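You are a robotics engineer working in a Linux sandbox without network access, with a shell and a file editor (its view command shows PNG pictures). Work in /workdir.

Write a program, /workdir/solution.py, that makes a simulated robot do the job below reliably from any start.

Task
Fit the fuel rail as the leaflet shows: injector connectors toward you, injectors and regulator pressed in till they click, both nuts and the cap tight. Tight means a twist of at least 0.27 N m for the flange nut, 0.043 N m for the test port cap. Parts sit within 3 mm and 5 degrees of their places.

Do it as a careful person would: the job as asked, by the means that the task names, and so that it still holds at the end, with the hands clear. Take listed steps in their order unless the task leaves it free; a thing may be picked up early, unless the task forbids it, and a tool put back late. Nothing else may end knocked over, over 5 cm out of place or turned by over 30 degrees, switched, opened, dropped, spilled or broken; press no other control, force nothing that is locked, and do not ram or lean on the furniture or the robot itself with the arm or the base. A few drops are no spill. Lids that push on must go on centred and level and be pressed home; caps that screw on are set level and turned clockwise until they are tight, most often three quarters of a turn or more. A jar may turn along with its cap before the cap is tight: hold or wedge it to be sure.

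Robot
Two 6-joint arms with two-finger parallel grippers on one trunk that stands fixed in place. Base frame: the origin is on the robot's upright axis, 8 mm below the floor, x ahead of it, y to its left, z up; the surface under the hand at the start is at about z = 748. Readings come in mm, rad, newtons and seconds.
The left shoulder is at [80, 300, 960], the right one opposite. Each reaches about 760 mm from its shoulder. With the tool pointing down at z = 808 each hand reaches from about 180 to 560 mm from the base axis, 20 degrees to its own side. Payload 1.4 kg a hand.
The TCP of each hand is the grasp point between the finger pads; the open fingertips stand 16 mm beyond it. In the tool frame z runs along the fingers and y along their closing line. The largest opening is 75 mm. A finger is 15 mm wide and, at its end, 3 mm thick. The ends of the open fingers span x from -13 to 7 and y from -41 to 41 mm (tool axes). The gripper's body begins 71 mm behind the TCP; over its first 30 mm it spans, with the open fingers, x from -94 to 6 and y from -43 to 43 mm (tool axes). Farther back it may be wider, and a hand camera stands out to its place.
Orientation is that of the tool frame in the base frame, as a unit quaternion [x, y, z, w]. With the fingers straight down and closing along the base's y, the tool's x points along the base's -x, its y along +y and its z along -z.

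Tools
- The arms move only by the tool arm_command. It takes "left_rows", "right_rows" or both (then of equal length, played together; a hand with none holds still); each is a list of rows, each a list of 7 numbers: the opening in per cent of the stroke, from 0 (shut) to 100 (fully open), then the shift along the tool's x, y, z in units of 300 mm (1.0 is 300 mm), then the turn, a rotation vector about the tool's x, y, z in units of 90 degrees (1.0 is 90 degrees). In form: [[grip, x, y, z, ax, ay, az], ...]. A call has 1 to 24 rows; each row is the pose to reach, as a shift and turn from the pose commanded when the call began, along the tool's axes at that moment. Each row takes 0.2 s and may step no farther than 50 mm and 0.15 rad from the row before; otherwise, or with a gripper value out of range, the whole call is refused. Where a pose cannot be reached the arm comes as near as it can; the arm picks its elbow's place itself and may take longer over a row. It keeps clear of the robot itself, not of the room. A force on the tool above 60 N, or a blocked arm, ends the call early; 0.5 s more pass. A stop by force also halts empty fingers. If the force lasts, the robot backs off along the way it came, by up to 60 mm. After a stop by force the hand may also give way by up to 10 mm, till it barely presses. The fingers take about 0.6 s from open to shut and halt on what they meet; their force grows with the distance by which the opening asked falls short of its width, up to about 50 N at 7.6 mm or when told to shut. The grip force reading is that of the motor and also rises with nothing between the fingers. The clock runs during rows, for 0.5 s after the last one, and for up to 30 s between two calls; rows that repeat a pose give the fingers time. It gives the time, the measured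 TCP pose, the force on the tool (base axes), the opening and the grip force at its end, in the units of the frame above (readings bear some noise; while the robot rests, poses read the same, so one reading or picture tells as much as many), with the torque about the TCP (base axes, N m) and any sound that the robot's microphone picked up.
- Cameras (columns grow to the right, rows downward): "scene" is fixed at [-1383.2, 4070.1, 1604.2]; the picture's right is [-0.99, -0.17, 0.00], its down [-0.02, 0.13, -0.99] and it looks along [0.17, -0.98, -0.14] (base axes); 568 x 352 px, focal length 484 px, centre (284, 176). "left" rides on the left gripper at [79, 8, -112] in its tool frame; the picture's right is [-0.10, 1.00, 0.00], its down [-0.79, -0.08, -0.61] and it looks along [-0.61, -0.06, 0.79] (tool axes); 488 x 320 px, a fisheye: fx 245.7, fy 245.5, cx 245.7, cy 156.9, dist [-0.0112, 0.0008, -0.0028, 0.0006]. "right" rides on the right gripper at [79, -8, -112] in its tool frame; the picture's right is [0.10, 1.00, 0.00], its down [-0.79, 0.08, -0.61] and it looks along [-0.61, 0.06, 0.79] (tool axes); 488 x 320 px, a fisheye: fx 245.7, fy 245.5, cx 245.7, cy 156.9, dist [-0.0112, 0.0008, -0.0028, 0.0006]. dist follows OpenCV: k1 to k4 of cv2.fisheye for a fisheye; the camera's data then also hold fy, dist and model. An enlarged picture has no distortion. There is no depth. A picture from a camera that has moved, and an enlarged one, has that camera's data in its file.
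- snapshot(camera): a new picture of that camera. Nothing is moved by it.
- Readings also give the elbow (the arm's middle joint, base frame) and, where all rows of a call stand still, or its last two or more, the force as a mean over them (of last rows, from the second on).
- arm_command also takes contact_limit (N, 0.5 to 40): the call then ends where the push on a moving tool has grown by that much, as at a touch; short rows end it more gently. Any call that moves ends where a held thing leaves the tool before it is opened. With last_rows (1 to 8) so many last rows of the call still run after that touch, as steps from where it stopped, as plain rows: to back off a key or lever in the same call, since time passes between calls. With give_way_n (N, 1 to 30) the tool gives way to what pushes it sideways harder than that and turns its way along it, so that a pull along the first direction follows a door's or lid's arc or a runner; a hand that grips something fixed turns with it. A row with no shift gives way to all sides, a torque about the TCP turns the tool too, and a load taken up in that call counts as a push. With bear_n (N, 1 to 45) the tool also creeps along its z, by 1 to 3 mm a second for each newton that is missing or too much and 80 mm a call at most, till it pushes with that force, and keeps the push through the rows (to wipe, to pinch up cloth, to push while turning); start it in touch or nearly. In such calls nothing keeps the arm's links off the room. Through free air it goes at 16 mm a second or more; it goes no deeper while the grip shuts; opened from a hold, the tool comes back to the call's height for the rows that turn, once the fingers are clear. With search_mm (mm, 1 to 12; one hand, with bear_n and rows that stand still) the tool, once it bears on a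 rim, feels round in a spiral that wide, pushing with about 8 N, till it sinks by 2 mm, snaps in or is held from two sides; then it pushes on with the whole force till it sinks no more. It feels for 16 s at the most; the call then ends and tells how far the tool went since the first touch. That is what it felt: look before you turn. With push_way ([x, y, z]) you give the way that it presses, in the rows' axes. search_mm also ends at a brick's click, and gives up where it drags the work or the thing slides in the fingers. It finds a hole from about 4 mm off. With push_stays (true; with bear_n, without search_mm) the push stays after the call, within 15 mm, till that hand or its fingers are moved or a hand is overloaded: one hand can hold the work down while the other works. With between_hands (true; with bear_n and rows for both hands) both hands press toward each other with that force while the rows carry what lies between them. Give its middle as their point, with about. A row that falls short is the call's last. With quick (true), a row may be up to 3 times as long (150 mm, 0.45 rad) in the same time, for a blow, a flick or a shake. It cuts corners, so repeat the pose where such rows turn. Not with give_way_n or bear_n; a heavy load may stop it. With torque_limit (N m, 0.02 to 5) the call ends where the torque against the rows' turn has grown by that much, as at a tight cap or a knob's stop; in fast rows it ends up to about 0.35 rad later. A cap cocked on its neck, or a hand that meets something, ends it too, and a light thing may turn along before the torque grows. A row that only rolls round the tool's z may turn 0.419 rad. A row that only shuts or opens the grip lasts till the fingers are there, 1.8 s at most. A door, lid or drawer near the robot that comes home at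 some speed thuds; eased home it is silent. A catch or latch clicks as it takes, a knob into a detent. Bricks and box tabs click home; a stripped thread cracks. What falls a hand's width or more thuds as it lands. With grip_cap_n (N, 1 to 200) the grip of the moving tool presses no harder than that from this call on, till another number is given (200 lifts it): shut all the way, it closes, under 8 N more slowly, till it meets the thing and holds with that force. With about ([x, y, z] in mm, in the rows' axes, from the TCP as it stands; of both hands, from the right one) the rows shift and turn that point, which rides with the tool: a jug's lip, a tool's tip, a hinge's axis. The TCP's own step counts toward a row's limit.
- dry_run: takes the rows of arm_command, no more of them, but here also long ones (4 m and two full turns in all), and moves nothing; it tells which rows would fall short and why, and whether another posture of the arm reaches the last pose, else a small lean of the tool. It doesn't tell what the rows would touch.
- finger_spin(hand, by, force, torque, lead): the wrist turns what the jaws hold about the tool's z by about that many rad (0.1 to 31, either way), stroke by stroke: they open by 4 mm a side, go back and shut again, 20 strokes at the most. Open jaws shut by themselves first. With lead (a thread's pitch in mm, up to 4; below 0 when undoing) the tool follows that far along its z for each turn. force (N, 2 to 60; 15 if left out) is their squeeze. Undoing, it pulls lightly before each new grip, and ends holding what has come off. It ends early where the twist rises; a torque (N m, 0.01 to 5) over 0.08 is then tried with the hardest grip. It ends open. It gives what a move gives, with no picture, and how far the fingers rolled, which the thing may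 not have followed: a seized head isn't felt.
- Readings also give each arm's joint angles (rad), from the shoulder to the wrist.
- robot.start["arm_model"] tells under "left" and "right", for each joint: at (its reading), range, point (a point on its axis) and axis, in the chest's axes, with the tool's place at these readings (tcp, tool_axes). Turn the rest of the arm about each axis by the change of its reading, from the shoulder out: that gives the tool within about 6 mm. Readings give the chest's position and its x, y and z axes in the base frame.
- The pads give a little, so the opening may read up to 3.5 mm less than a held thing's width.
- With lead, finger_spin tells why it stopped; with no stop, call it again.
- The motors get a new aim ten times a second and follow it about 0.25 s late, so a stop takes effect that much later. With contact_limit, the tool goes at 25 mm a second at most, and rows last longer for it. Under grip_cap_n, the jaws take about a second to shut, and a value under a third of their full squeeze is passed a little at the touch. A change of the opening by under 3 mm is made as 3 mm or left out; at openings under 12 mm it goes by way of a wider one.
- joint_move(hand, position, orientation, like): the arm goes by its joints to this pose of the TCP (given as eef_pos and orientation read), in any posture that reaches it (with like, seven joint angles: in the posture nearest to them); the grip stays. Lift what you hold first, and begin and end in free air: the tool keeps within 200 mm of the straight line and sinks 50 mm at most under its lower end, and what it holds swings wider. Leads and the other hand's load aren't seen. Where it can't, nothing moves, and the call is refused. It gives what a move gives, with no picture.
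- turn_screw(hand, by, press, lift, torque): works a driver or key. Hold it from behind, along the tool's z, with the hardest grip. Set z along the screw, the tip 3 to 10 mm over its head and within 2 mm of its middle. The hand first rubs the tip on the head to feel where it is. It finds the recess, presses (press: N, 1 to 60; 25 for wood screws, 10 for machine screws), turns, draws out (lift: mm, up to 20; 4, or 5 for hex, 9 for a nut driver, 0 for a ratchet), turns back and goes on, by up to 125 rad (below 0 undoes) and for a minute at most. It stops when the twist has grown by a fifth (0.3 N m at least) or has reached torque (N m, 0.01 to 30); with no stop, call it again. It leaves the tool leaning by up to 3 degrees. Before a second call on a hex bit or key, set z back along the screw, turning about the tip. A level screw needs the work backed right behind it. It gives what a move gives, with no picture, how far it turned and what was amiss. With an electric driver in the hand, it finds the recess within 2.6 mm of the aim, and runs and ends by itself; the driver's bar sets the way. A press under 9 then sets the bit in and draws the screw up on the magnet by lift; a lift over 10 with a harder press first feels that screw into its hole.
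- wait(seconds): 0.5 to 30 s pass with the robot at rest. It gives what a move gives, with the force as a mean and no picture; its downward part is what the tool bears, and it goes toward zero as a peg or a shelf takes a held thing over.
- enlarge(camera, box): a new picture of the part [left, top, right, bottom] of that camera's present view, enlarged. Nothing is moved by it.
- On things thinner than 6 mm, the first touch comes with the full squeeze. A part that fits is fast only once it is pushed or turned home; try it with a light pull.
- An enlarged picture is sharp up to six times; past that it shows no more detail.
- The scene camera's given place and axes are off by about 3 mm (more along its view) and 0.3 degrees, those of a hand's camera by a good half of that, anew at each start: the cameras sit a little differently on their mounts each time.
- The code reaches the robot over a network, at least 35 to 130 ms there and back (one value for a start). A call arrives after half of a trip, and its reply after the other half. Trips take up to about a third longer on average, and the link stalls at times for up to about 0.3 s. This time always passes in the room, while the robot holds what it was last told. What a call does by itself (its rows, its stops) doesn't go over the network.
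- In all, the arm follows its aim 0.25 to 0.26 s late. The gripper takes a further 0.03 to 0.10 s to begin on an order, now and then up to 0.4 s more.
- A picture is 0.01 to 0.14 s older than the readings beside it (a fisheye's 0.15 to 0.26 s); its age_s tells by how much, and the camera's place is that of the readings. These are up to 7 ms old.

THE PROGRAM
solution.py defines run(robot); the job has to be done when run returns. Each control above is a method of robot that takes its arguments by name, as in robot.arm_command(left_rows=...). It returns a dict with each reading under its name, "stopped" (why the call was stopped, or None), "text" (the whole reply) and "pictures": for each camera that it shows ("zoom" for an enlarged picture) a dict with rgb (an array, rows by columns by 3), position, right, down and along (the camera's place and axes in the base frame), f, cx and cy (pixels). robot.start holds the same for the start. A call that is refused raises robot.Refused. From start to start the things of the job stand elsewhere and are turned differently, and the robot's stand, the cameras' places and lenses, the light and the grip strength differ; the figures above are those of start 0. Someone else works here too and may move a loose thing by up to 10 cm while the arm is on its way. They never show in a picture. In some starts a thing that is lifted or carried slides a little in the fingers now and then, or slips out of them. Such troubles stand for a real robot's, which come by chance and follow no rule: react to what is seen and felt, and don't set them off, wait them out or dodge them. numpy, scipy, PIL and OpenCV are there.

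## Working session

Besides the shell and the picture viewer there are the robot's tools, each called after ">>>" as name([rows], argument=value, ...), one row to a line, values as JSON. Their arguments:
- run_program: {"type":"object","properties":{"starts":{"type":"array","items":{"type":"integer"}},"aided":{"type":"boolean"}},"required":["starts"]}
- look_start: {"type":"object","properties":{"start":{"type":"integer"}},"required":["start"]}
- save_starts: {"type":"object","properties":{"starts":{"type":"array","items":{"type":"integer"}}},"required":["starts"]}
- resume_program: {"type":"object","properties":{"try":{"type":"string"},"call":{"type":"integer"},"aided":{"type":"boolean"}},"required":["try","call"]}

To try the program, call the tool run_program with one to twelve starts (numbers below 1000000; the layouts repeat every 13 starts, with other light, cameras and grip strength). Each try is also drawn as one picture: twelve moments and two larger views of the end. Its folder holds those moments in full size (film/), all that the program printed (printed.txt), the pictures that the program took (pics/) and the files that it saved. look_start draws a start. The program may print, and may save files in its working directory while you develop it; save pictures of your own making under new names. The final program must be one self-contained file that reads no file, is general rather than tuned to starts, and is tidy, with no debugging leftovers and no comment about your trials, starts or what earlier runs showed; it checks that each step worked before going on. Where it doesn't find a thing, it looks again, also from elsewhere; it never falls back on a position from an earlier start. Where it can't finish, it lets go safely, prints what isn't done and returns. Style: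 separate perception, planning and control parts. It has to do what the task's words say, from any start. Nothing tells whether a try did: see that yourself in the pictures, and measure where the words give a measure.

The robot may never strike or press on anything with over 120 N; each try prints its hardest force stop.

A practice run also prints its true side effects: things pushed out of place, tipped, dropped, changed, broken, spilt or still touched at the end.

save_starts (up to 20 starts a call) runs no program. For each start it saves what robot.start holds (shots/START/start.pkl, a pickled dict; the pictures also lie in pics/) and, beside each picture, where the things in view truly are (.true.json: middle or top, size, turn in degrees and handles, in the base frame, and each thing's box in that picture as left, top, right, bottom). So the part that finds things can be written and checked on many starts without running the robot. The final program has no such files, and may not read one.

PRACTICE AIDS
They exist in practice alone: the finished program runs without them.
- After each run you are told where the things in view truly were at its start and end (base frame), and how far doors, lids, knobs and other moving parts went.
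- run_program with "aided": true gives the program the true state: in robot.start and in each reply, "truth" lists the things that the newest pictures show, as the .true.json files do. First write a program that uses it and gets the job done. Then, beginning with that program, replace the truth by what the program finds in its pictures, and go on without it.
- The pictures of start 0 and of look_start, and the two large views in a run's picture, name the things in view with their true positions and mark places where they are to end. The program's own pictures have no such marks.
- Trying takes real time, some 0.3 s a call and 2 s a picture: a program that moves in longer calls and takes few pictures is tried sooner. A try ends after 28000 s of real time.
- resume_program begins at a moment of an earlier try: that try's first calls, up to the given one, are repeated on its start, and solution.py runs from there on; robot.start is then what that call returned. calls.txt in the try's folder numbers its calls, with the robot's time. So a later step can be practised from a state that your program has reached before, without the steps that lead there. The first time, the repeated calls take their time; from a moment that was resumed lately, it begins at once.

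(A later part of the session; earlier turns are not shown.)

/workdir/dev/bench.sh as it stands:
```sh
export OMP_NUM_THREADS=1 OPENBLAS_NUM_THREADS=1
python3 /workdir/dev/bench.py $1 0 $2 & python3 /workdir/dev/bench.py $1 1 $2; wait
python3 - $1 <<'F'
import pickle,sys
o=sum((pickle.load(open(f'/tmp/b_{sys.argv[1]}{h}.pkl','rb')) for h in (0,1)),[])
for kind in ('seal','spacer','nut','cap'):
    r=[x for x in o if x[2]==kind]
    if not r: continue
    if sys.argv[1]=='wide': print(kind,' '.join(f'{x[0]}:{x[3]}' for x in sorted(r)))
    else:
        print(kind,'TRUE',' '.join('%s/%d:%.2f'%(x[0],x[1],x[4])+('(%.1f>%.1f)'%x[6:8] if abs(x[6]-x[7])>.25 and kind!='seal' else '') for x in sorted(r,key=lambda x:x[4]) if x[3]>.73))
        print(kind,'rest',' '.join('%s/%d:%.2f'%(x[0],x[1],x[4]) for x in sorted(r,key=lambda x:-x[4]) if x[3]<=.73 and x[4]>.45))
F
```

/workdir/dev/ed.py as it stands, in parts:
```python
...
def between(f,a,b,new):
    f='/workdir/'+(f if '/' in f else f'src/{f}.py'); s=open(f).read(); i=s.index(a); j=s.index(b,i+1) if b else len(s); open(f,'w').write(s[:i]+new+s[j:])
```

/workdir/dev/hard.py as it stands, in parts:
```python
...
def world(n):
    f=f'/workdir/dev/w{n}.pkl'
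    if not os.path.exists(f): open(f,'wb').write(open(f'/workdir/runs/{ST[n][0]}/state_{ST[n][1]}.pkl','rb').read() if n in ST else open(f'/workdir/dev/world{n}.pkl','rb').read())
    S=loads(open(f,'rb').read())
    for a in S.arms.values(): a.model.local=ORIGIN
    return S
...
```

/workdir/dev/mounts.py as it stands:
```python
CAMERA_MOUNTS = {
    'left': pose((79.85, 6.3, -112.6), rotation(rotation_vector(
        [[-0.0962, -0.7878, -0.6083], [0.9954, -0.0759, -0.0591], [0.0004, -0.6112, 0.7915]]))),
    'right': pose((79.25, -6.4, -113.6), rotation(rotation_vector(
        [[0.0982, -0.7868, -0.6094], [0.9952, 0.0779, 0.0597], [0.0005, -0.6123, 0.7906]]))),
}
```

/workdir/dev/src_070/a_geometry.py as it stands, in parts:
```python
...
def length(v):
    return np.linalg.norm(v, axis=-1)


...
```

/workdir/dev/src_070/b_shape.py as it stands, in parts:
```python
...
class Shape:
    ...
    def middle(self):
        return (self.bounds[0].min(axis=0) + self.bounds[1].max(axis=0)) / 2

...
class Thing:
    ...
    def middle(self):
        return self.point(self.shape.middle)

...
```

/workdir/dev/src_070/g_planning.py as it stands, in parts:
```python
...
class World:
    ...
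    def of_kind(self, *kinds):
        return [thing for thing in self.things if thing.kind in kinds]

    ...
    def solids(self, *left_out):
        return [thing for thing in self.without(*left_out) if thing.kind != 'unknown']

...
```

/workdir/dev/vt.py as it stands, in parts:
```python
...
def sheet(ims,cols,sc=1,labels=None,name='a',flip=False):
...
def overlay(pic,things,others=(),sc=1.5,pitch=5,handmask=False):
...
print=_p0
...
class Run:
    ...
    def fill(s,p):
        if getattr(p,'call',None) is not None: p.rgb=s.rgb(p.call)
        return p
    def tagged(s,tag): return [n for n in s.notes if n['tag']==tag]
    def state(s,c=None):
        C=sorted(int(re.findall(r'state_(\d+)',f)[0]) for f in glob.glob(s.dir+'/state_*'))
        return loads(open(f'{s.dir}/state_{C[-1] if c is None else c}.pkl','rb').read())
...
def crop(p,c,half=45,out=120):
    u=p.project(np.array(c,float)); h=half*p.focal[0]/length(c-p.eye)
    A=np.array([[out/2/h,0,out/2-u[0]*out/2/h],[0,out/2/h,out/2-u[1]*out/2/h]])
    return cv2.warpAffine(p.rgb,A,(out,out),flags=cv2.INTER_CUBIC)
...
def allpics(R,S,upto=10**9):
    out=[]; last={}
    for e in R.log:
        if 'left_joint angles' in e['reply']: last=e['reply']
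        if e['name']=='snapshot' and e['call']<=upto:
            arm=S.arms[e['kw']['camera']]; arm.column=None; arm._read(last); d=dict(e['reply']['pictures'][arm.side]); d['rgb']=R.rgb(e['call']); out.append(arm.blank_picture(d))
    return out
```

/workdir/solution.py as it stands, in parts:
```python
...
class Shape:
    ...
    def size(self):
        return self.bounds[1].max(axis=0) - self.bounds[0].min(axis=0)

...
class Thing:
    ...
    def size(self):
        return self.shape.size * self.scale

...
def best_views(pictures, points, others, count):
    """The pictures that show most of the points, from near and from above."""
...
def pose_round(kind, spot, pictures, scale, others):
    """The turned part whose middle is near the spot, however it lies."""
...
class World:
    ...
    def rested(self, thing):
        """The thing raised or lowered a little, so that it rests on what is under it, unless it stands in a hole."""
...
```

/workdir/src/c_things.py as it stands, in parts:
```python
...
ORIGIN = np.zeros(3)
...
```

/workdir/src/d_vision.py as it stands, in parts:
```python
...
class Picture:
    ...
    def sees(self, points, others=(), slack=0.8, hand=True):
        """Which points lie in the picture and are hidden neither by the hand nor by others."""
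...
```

>>> run_program(starts=[155,153,156,159,157,161])

```text
start 155: the program ran to its end; ended at 587 s after 209 calls; force stops 0; side effects: none; picture: runs/073_start155/film.png
truly, at the start (base frame, mm): injector seal middle [374.0, 297.0, 768.0], turned -85.0 degrees; injector seal middle [436.0, 303.0, 768.0], turned -85.0 degrees; injector seal middle [499.0, 309.0, 768.0], turned -85.0 degrees; injector seal middle [561.0, 314.0, 768.0], turned -85.0 degrees; fuel rail middle [405.0, -17.0, 759.0], turned -85.0 degrees; rail spacer middle [424.0, -285.0, 769.0], turned -85.0 degrees; rail spacer middle [487.0, -279.0, 769.0], turned -85.0 degrees; green injector middle [321.0, 28.0, 745.0], turned 157.0 degrees; green injector middle [623.0, 376.0, 745.0], turned -114.0 degrees; green injector middle [504.0, 370.0, 745.0], turned -92.0 degrees; green injector middle [420.0, 401.0, 745.0], turned -25.0 degrees; flange nut middle [430.0, -352.0, 760.0], turned -85.0 degrees; flange nut middle [493.0, -346.0, 760.0], turned -85.0 degrees; pressure regulator middle [599.0, -193.0, 762.0], turned -109.0 degrees; test port cap middle [561.0, -340.0, 764.0], turned -85.0 degrees; nut driver middle [520.0, -462.0, 811.0], turned -105.0 degrees
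truly, at the end (base frame, mm): injector seal middle [436.0, 303.0, 768.0], turned -85.0 degrees; injector seal middle [499.0, 309.0, 768.0], turned -85.0 degrees; injector seal middle [561.0, 314.0, 768.0], turned -85.0 degrees; fuel rail middle [405.0, -17.0, 759.0], turned -85.0 degrees; rail spacer middle [424.0, -285.0, 769.0], turned -85.0 degrees; rail spacer middle [487.0, -279.0, 769.0], turned -85.0 degrees; green injector middle [321.0, 28.0, 745.0], turned 157.0 degrees; green injector middle [623.0, 376.0, 745.0], turned -114.0 degrees; green injector middle [504.0, 370.0, 745.0], turned -92.0 degrees; green injector middle [420.0, 401.0, 745.0], turned -25.0 degrees; flange nut middle [430.0, -352.0, 760.0], turned -85.0 degrees; flange nut middle [493.0, -346.0, 760.0], turned -85.0 degrees; pressure regulator middle [599.0, -193.0, 762.0], turned -109.0 degrees; test port cap middle [561.0, -340.0, 764.0], turned -85.0 degrees; rail parts block middle [521.0, -310.0, 749.0], turned -85.0 degrees; nut driver middle [520.0, -462.0, 811.0], turned -105.0 degrees
nut 1 3/0 z1.00 | cap 1 3/0 z1.00 | spacer 1 3/0 z1.00 | seal 1 5/0 z1.00 | nut 1 1/0 z1.00

start 153: the program ran to its end; ended at 719 s after 249 calls; force stops 0; side effects: none; picture: runs/073_start153/film.png
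truly, at the start (base frame, mm): injector seal middle [372.0, 353.0, 765.0], turned -92.0 degrees; injector seal middle [436.0, 351.0, 765.0], turned -92.0 degrees; injector seal middle [500.0, 350.0, 765.0], turned -92.0 degrees; injector seal middle [564.0, 348.0, 765.0], turned -92.0 degrees; fuel rail middle [378.0, -21.0, 756.0], turned -89.0 degrees; rail spacer middle [372.0, -288.0, 766.0], turned -85.0 degrees; rail spacer middle [436.0, -282.0, 766.0], turned -85.0 degrees; green injector middle [431.0, 67.0, 748.0], turned -179.0 degrees; green injector middle [649.0, 144.0, 744.0], turned 18.0 degrees; green injector middle [286.0, 255.0, 742.0], turned 152.0 degrees; green injector middle [446.0, 201.0, 743.0], turned -34.0 degrees; flange nut middle [379.0, -356.0, 757.0], turned -85.0 degrees; flange nut middle [442.0, -350.0, 757.0], turned -85.0 degrees; pressure regulator middle [444.0, -74.0, 759.0], turned 90.0 degrees; test port cap middle [512.0, -344.0, 761.0], turned -85.0 degrees; injector block middle [467.0, 313.0, 745.0], turned -92.0 degrees
truly, at the end (base frame, mm): fuel rail middle [378.0, -21.0, 756.0], turned -89.0 degrees; rail spacer middle [372.0, -288.0, 766.0], turned -85.0 degrees; rail spacer middle [436.0, -282.0, 766.0], turned -85.0 degrees; flange nut middle [379.0, -356.0, 757.0], turned -85.0 degrees; flange nut middle [442.0, -350.0, 757.0], turned -85.0 degrees; pressure regulator middle [444.0, -74.0, 759.0], turned 90.0 degrees; test port cap middle [512.0, -344.0, 761.0], turned -85.0 degrees; rail parts block middle [471.0, -313.0, 746.0], turned -85.0 degrees; nut driver middle [526.0, -487.0, 809.0], turned -92.0 degrees; nut driver stand middle [526.0, -487.0, 749.0], turned -92.0 degrees; injector block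 middle [467.0, 313.0, 745.0], turned -92.0 degrees
nut 1 7/0 z1.00 | cap 1 4/0 z1.00 | spacer 1 4/0 z1.00 | seal 3 LOST | nut 1 6/0 z1.00

start 156: the program ran to its end; ended at 734 s after 253 calls; force stops 0; side effects: none; picture: runs/073_start156/film.png
truly, at the start (base frame, mm): injector seal middle [384.0, 270.0, 783.0], turned -88.0 degrees; injector seal middle [448.0, 273.0, 783.0], turned -88.0 degrees; injector seal middle [512.0, 275.0, 783.0], turned -88.0 degrees; injector seal middle [576.0, 277.0, 783.0], turned -88.0 degrees; fuel rail middle [411.0, -49.0, 773.0], turned -85.0 degrees; rail spacer middle [414.0, -302.0, 783.0], turned -87.0 degrees; rail spacer middle [478.0, -300.0, 783.0], turned -87.0 degrees; green injector middle [506.0, 383.0, 759.0], turned 45.0 degrees; green injector middle [663.0, 381.0, 759.0], turned 112.0 degrees; green injector middle [683.0, 212.0, 759.0], turned -63.0 degrees; flange nut middle [417.0, -371.0, 774.0], turned -87.0 degrees; flange nut middle [481.0, -368.0, 774.0], turned -87.0 degrees; pressure regulator middle [384.0, -466.0, 768.0], turned 94.0 degrees; test port cap middle [550.0, -365.0, 778.0], turned -87.0 degrees; injector block middle [482.0, 236.0, 763.0], turned -88.0 degrees; rail parts block middle [511.0, -332.0, 763.0], turned -87.0 degrees
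truly, at the end (base frame, mm): injector seal middle [512.0, 275.0, 783.0], turned -88.0 degrees; injector seal middle [576.0, 277.0, 783.0], turned -88.0 degrees; fuel rail middle [411.0, -49.0, 773.0], turned -85.0 degrees; rail spacer middle [414.0, -302.0, 783.0], turned -87.0 degrees; rail spacer middle [478.0, -300.0, 783.0], turned -87.0 degrees; green injector middle [663.0, 381.0, 759.0], turned 112.0 degrees; flange nut middle [417.0, -371.0, 774.0], turned -87.0 degrees; flange nut middle [481.0, -368.0, 774.0], turned -87.0 degrees; pressure regulator middle [384.0, -466.0, 768.0], turned 94.0 degrees; test port cap middle [550.0, -365.0, 778.0], turned -87.0 degrees; rail parts block middle [511.0, -332.0, 763.0], turned -87.0 degrees; nut driver middle [555.0, -497.0, 826.0], turned -66.0 degrees; nut driver stand middle [555.0, -497.0, 767.0], turned -66.0 degrees; injector block middle [482.0, 236.0, 763.0], turned -88.0 degrees
nut 1 3/0 z1.00 | cap 1 1/0 z1.00 | spacer 1 2/0 z1.00 | seal 1 2/0 z1.00 | nut 1 1/0 z1.00

start 159: the program ran to its end; ended at 561 s after 209 calls; force stops 0; side effects: none; picture: runs/073_start159/film.png
truly, at the start (base frame, mm): injector seal middle [431.0, 234.0, 763.0], turned -67.0 degrees; injector seal middle [486.0, 257.0, 763.0], turned -67.0 degrees; injector seal middle [541.0, 281.0, 763.0], turned -67.0 degrees; injector seal middle [596.0, 304.0, 763.0], turned -67.0 degrees; fuel rail middle [395.0, -80.0, 754.0], turned -95.0 degrees; rail spacer middle [345.0, -320.0, 764.0], turned -91.0 degrees; rail spacer middle [404.0, -322.0, 764.0], turned -91.0 degrees; green injector middle [570.0, 87.0, 750.0], turned -110.0 degrees; green injector middle [666.0, 280.0, 741.0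], turned -153.0 degrees; green injector middle [286.0, 255.0, 741.0], turned -178.0 degrees; green injector middle [514.0, 333.0, 741.0], turned -11.0 degrees; flange nut middle [343.0, -384.0, 755.0], turned -91.0 degrees; flange nut middle [403.0, -385.0, 755.0], turned -91.0 degrees; pressure regulator middle [469.0, -327.0, 767.0], turned -91.0 degrees; test port cap middle [468.0, -387.0, 759.0], turned -91.0 degrees; rail parts block middle [433.0, -354.0, 745.0], turned -91.0 degrees
truly, at the end (base frame, mm): injector seal middle [431.0, 234.0, 763.0], turned -67.0 degrees; injector seal middle [486.0, 257.0, 763.0], turned -67.0 degrees; injector seal middle [541.0, 281.0, 763.0], turned -67.0 degrees; injector seal middle [596.0, 304.0, 763.0], turned -67.0 degrees; fuel rail middle [395.0, -80.0, 754.0], turned -95.0 degrees; rail spacer middle [345.0, -320.0, 764.0], turned -91.0 degrees; rail spacer middle [404.0, -322.0, 764.0], turned -91.0 degrees; green injector middle [286.0, 255.0, 741.0], turned -178.0 degrees; green injector middle [514.0, 333.0, 741.0], turned -11.0 degrees; flange nut middle [343.0, -384.0, 755.0], turned -91.0 degrees; flange nut middle [403.0, -385.0, 755.0], turned -91.0 degrees; pressure regulator middle [469.0, -327.0, 767.0], turned -91.0 degrees; test port cap middle [468.0, -387.0, 759.0], turned -91.0 degrees; rail parts block middle [433.0, -354.0, 745.0], turned -91.0 degrees; nut driver middle [465.0, -521.0, 804.0], turned -88.0 degrees; nut driver stand middle [465.0, -521.0, 748.0], turned -88.0 degrees
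nut 1 3/0 z1.00 | cap 1 1/0 z1.00 | spacer 1 3/0 z1.00 | seal 1 2/0 z1.00 | nut 1 1/0 z1.00

start 157: the program ran to its end; ended at 566 s after 207 calls; force stops 0; side effects: none; picture: runs/073_start157/film.png
truly, at the start (base frame, mm): injector seal middle [285.0, 106.0, 771.0], turned -85.0 degrees; injector seal middle [347.0, 111.0, 771.0], turned -85.0 degrees; injector seal middle [408.0, 117.0, 771.0], turned -85.0 degrees; injector seal middle [469.0, 122.0, 771.0], turned -85.0 degrees; fuel rail middle [313.0, -208.0, 762.0], turned -79.0 degrees; rail spacer middle [261.0, -496.0, 772.0], turned -88.0 degrees; rail spacer middle [322.0, -494.0, 772.0], turned -88.0 degrees; green injector middle [448.0, -65.0, 757.0], turned 136.0 degrees; green injector middle [250.0, 161.0, 749.0], turned -59.0 degrees; green injector middle [554.0, -199.0, 754.0], turned 13.0 degrees; green injector middle [526.0, 128.0, 749.0], turned 171.0 degrees; flange nut middle [263.0, -562.0, 763.0], turned -88.0 degrees; flange nut middle [325.0, -560.0, 763.0], turned -88.0 degrees; pressure regulator middle [555.0, -415.0, 757.0], turned -76.0 degrees; test port cap middle [391.0, -557.0, 767.0], turned -88.0 degrees; injector block middle [380.0, 78.0, 752.0], turned -85.0 degrees
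truly, at the end (base frame, mm): injector seal middle [285.0, 106.0, 771.0], turned -85.0 degrees; injector seal middle [347.0, 111.0, 771.0], turned -85.0 degrees; injector seal middle [408.0, 117.0, 771.0], turned -85.0 degrees; fuel rail middle [313.0, -208.0, 762.0], turned -79.0 degrees; rail spacer middle [261.0, -496.0, 772.0], turned -88.0 degrees; rail spacer middle [322.0, -494.0, 772.0], turned -88.0 degrees; green injector middle [250.0, 161.0, 749.0], turned -59.0 degrees; flange nut middle [263.0, -562.0, 763.0], turned -88.0 degrees; flange nut middle [325.0, -560.0, 763.0], turned -88.0 degrees; pressure regulator middle [555.0, -415.0, 757.0], turned -76.0 degrees; test port cap middle [391.0, -557.0, 767.0], turned -88.0 degrees; rail parts block middle [354.0, -526.0, 753.0], turned -88.0 degrees; nut driver middle [433.0, -721.0, 813.0], turned -74.0 degrees; nut driver stand middle [433.0, -721.0, 756.0], turned -74.0 degrees; leaflet middle [705.0, -329.0, 882.0], turned -91.0 degrees; injector block middle [380.0, 78.0, 752.0], turned -85.0 degrees
nut 1 1/0 z1.00 | cap 1 4/-0 z1.00 | spacer 1 2/0 z1.00 | seal 1 7/0 z1.00 | nut 1 1/0 z1.00

start 161: the program ran to its end; ended at 588 s after 217 calls; force stops 0; side effects: none; picture: runs/073_start161/film.png
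truly, at the start (base frame, mm): injector seal middle [417.0, 251.0, 761.0], turned -79.0 degrees; injector seal middle [472.0, 262.0, 761.0], turned -79.0 degrees; injector seal middle [527.0, 272.0, 761.0], turned -79.0 degrees; injector seal middle [582.0, 283.0, 761.0], turned -79.0 degrees; fuel rail middle [459.0, -45.0, 753.0], turned 91.0 degrees; rail spacer middle [502.0, -301.0, 762.0], turned -92.0 degrees; rail spacer middle [558.0, -304.0, 762.0], turned -92.0 degrees; green injector middle [373.0, -52.0, 741.0], turned -58.0 degrees; green injector middle [695.0, 285.0, 741.0], turned 2.0 degrees; green injector middle [443.0, 349.0, 741.0], turned -42.0 degrees; flange nut middle [499.0, -361.0, 754.0], turned -92.0 degrees; flange nut middle [555.0, -363.0, 754.0], turned -92.0 degrees; pressure regulator middle [617.0, -253.0, 748.0], turned -103.0 degrees; test port cap middle [616.0, -366.0, 758.0], turned -92.0 degrees; nut driver middle [513.0, -484.0, 800.0], turned -79.0 degrees; nut driver stand middle [513.0, -484.0, 747.0], turned -79.0 degrees
truly, at the end (base frame, mm): fuel rail middle [459.0, -45.0, 753.0], turned 91.0 degrees; rail spacer middle [502.0, -301.0, 762.0], turned -92.0 degrees; rail spacer middle [558.0, -304.0, 762.0], turned -92.0 degrees; flange nut middle [499.0, -361.0, 754.0], turned -92.0 degrees; flange nut middle [555.0, -363.0, 754.0], turned -92.0 degrees; pressure regulator middle [617.0, -253.0, 748.0], turned -103.0 degrees; test port cap middle [616.0, -366.0, 758.0], turned -92.0 degrees; rail parts block middle [584.0, -335.0, 745.0], turned -92.0 degrees; nut driver middle [513.0, -484.0, 800.0], turned -79.0 degrees; nut driver stand middle [513.0, -484.0, 747.0], turned -79.0 degrees; injector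 block middle [505.0, 235.0, 744.0], turned -79.0 degrees
nut 1 3/0 z1.00 | cap 1 2/0 z1.00 | spacer 1 3/0 z1.00 | seal 1 1/0 z1.00 | nut 1 2/0 z1.00
```

```bash
cd /workdir; grep -n "inspect seal\|round \[" runs/073_start153/dbg.txt | tail -22 | cut -c1-130; cat > /tmp/t8.py <<'E'
exec(open('/workdir/dev/vt.py').read())
R=Run('073_start153/'); S=R.state(); w=S.world
N=[n for n in R.tagged('inspect') if n['kind']=='seal']; lo=max(n['call'] for n in R.tagged('inspect') if n['kind']=='spacer')
part=[t for t in w.of_kind('seal') if all(length(t.place-o.place)>1 for o in N[0]['others'])][0]; w.things.remove(part); print(part.middle)
for a in S.arms.values(): a.model.local=ORIGIN
P=[p for p in allpics(R,S) if p.call>lo and length(p.eye-part.middle)<520]; print([p.call for p in P],[bool(p.sees(part.middle[None],w.solids())[0]) for p in P])
sheet([crop(p,part.middle,70,250) for p in P]+[cv2.resize(overlay(R.fill(n['pictures'][-1]),[n['thing']],sc=1),(250,250)) for n in N],6,1,[p.call for p in P]+[n['call'] for n in N])
E
python3 /tmp/t8.py
```

```text
53:[135] round [0.4  0.27 0.23 0.21 0.21 0.2  0.2  0.2  0.2 ]
62:[153] round [0.34 0.2  0.2  0.19 0.19 0.16 0.16 0.16 0.16]
69:[167] round [0.55 0.21 0.15 0.12 0.12 0.12 0.11 0.11 0.11]
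77:[184] round [0.25 0.09 0.08 0.08 0.08 0.07 0.07 0.07 0.06]
85:[202] round [0.47 0.2  0.17 0.16 0.14 0.07 0.06 0.05 0.03]
86:[204] inspect seal [495.7  356.92 766.94] left merit 0.86 match 0.86 shown 1.00 387
87:[206] round [0.19]
88:[206] inspect seal [496.13 354.47 766.76] left merit 0.35 match 0.48 shown 1.00 818
89:[208] round [0.14]
90:[208] inspect seal [496.13 354.47 766.76] left merit 0.18 match 0.36 shown 1.00 1240
91:[210] inspect seal [368.29 359.41 769.34] left merit 0.00 match 0.86 shown 0.44 380
92:[212] inspect seal [368.29 359.41 769.34] left merit 0.00 match 0.87 shown 0.28 791
93:[214] inspect seal [431.04 357.03 769.94] left merit 0.00 match 0.86 shown 0.56 384
94:[216] inspect seal [431.04 357.03 769.94] left merit 0.00 match 0.86 shown 0.39 770
98:[224] round [0.34 0.21 0.15 0.12 0.11 0.1  0.05 0.04 0.04]
104:[242] round [0.25 0.23 0.21 0.21 0.2  0.19 0.17 0.17 0.17]
[494.96 353.98 766.01]
[191, 194, 198, 200, 202, 219, 221, 224, 230] [True, True, False, True, True, False, True, True, False]
```

View /workdir/pics/a.png

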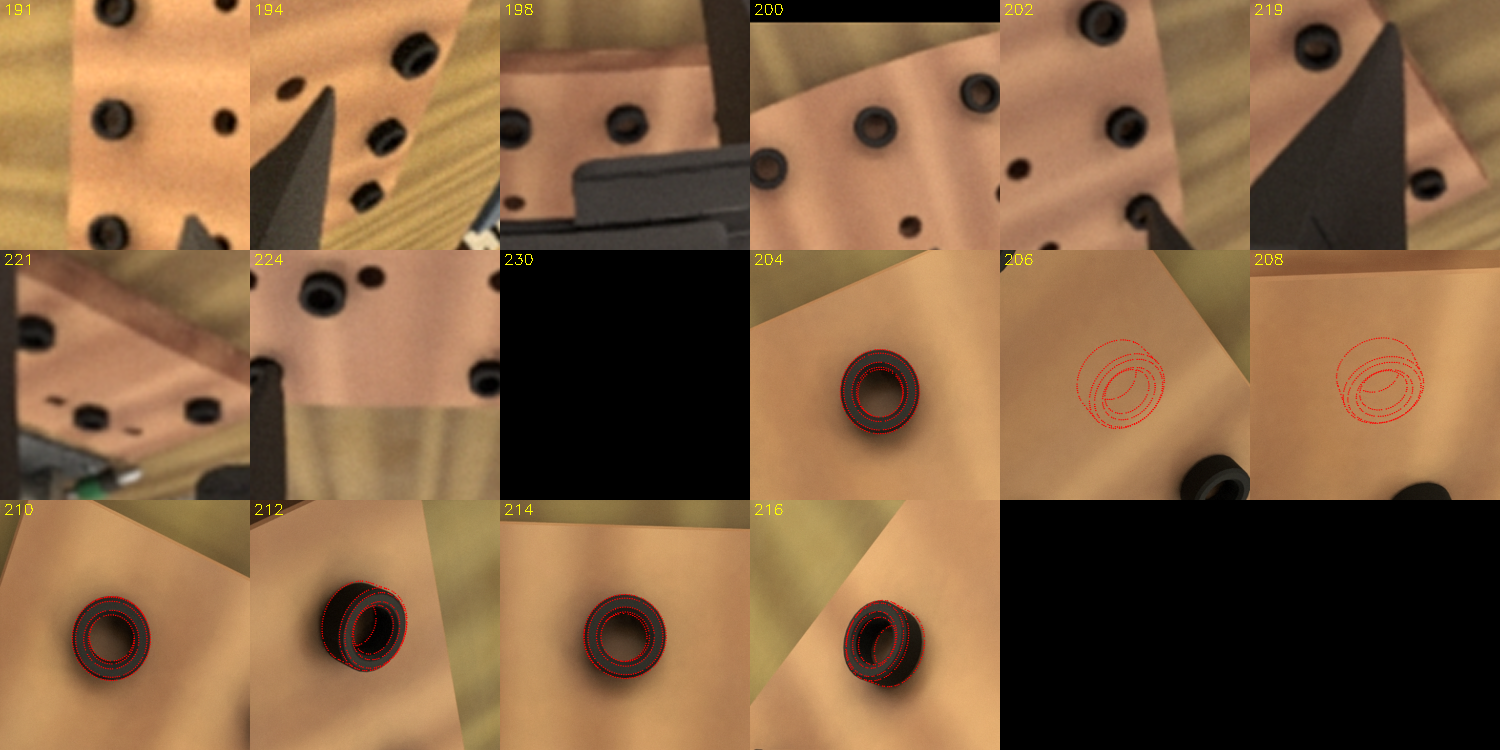

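```bash
cd /workdir && sed -n 208,240p src/l_job.py && python3 - <<'E'
exec(open('/workdir/dev/ed.py').read())
between('j_survey','''            views = best_views(pictures, spot[None], world.solids(), 4)
            guesses +=''','''
    def hunt''','''            if views := best_views(pictures, spot[None], world.solids(), 4):
                fit, merit = pose_round(kind, spot, views, world.scale, world.solids())
                middle = world.rested(fit.thing).middle
                if all(length(middle - known.middle) > size[0] for known in world.of_kind(kind)):
                    guesses.append((0.02 * len(guesses) - merit, middle))
        return [middle for _, middle in sorted(guesses, key=lambda guess: guess[0])[:3]]
''')
E
bash dev/bench.sh wide; python3 dev/build.py final && diff solution.py dev/final_070.py | grep '^<' ; awk 'length>135' solution.py | wc -l; python3 -m pyflakes solution.py 2>&1 | head
```

```text
            return [arm.load.part]
        if arm:
            self.put_aside(arm)
        return [part for part in self.world.of_kind(*kinds) if part not in self.fitted]

    def fit_all(self, kind):
        """Fills the seats of one kind, first with parts that are in or at them; False if many attempts in a row fail."""
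        def rank(part, seat):
            aloof = part.distance(seat.mouth[None], 30)[0] > 25
            return not seat.holds(part), aloof, failures[part] // 2, seats.index(seat), -part.place[0]

        failures = Counter()
        while self.free_seats(kind) and sum(failures.values()) < MOST_ATTEMPTS:
            if not self.loose(kind):
                self.world.things += filter(None, [self.seek(kind)])
            seats, parts = self.free_seats(kind), self.loose(kind)
            if not parts:
                return False
            part, seat = min(((part, seat) for part in parts for seat in seats), key=lambda pair: rank(*pair))
            strictness = 0.55 if failures[part] < 3 else 1.0
            if not self.attempt(part, self.fit, seat, strictness) and part in self.clicked and not self.holder():
                self.attempt(part, self.judge, seat, strictness)
            failures = Counter() if part in self.fitted else failures + Counter([part])
        return not self.free_seats(kind)

    def hemmed_in(self, part):
        """Whether a part will be hard to take by the time that its turn has come."""
        world = self.world.with_fitted(('injector',) if part.kind == 'injector' else ('injector', 'rail'))
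        return self.taking_cost(part, world) > 2

    def fetch(self, part):
        """Brings a part out into the open, and rather not next to the rail, which may have to be turned round."""
        world = self.world
seal 118:00 119:0 129:0 133:00 135:00 150:00 65:- 74:00 79:0 96:00 99:0
nut 118:0 139:00 142:00 149:00 155:00 155:00 155:00 41:0 83:00 91:00 97:0
cap 114:00
3836 lines
<     shape.lathe(ORIGIN, Z, [(4.6, 0, 'o'), (9.3, 0, 'o'), (9.3, 1.6, 'o'), (7, 2.5, ''), (4.6, 2.5, '')])
<     def __init__(self, thing, information, traces=(), votes=()):
<         self.thing, self.information, self.traces, self.votes = thing, information, traces, votes
<         self.match, self.count = float(np.mean(votes)) if traces else 0.0, len(votes)
< 
<     @property
<     def weakest_match(self):
<         """The match of the edges that run the way in which each picture bears them out least."""
<         ways = rot(2, np.arange(0, 180, 15) * DEG)[:, :2, 0]
<         found, sought = 0.0, 1e-9
<         for trace, votes in zip(self.traces, np.split(self.votes, np.cumsum([len(trace.rows) for trace in self.traces]))):
<             weights = (trace.normals @ ways.T) ** 4
<             found += len(votes) * np.min((votes @ weights + self.match) / (weights.sum(axis=0) + 1))
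<             sought += len(votes)
<         return found / sought
<             return Fit(thing, np.zeros((6, 6)))
<     return Fit(thing, information[:6, :6], traces, votes.sum(axis=1))
< def all_round_likeness(fit, pictures, others):
<     """The likeness, lessened where only edges of one direction match, as along a straight border."""
<     return likeness(fit, pictures, others) * min(1, fit.weakest_match / (0.88 * fit.match + 1e-9))
< 
< 
< def weighted_merit(found):
<     """The merit of a fit, weighted by how many edges it accounts for."""
<     fit, merit = found
<     return merit * fit.count ** (0.35 if fit.thing.kind in SMALL else 0)
< 
< 
<         return sorted(((fit, merit(fit, pictures, others) * min(1, fit.count / 50)) for fit in fits),
<                       key=weighted_merit, reverse=True)
<     starts, spins = [], np.array((20, 40) if kind == 'nut' else ()) * DEG
<     for axes in [*attitudes(tilts.get(kind, (0, 90, 180)), 20), *rot(2, spins)]:
<     starts = [start for _, start in sorted(starts, key=lambda start: -start[0])]
<     if kind not in SMALL:
<         return settle(starts[:6], pictures, others)
<     higher = [thing for thing in others if 'block' not in thing.kind or thing.place[2] + thing.size[2] > spot[2]]
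<     upright = [start for start in starts if axis_of(start.frame)[2] > 0.99]
<     tipped = [start for start in starts if start not in upright]
<     return max((settle(group[:6], pictures, higher, all_round_likeness) for group in (upright, tipped)), key=weighted_merit)
<         world, pictures, merit, unsure = self.world, [], 0.0, True
<         while len(pictures) < (4 if unsure else 2):
<             part = world.rested(fit.thing)
<             shown = np.mean([picture.sees(part.balls()[:, :3], world.solids()) for picture in pictures])
<             merit *= min(1, shown / 0.3) * world.has_space_for(part)
<             overturned = kind in THREADED and axis_of(part.frame)[2] < -0.7
<             unsure = merit > 0.3 and (overturned or merit < max(0.62, least + 0.05))
<             if merit > 0.6:
<                 step, sight = fit.thing.middle - spot, unit(spot - pictures[0].eye)
<                 spot = spot + step - sight * (step @ sight) * (kind in SMALL and len(pictures) == 1)
<         return part if merit > least else None
<             if views := best_views(pictures, spot[None], world.solids(), 4):
<                 fit, merit = pose_round(kind, spot, views, world.scale, world.solids())
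<                 middle = world.rested(fit.thing).middle
<                 if all(length(middle - known.middle) > size[0] for known in world.of_kind(kind)):
<                     guesses.append((0.02 * len(guesses) - merit, middle))
<         return [middle for _, middle in sorted(guesses, key=lambda guess: guess[0])[:3]]
0
python3.13: No module named pyflakes
```

```bash
cd /workdir && cp solution.py dev/final_074.py
```

```text
(no output)
```

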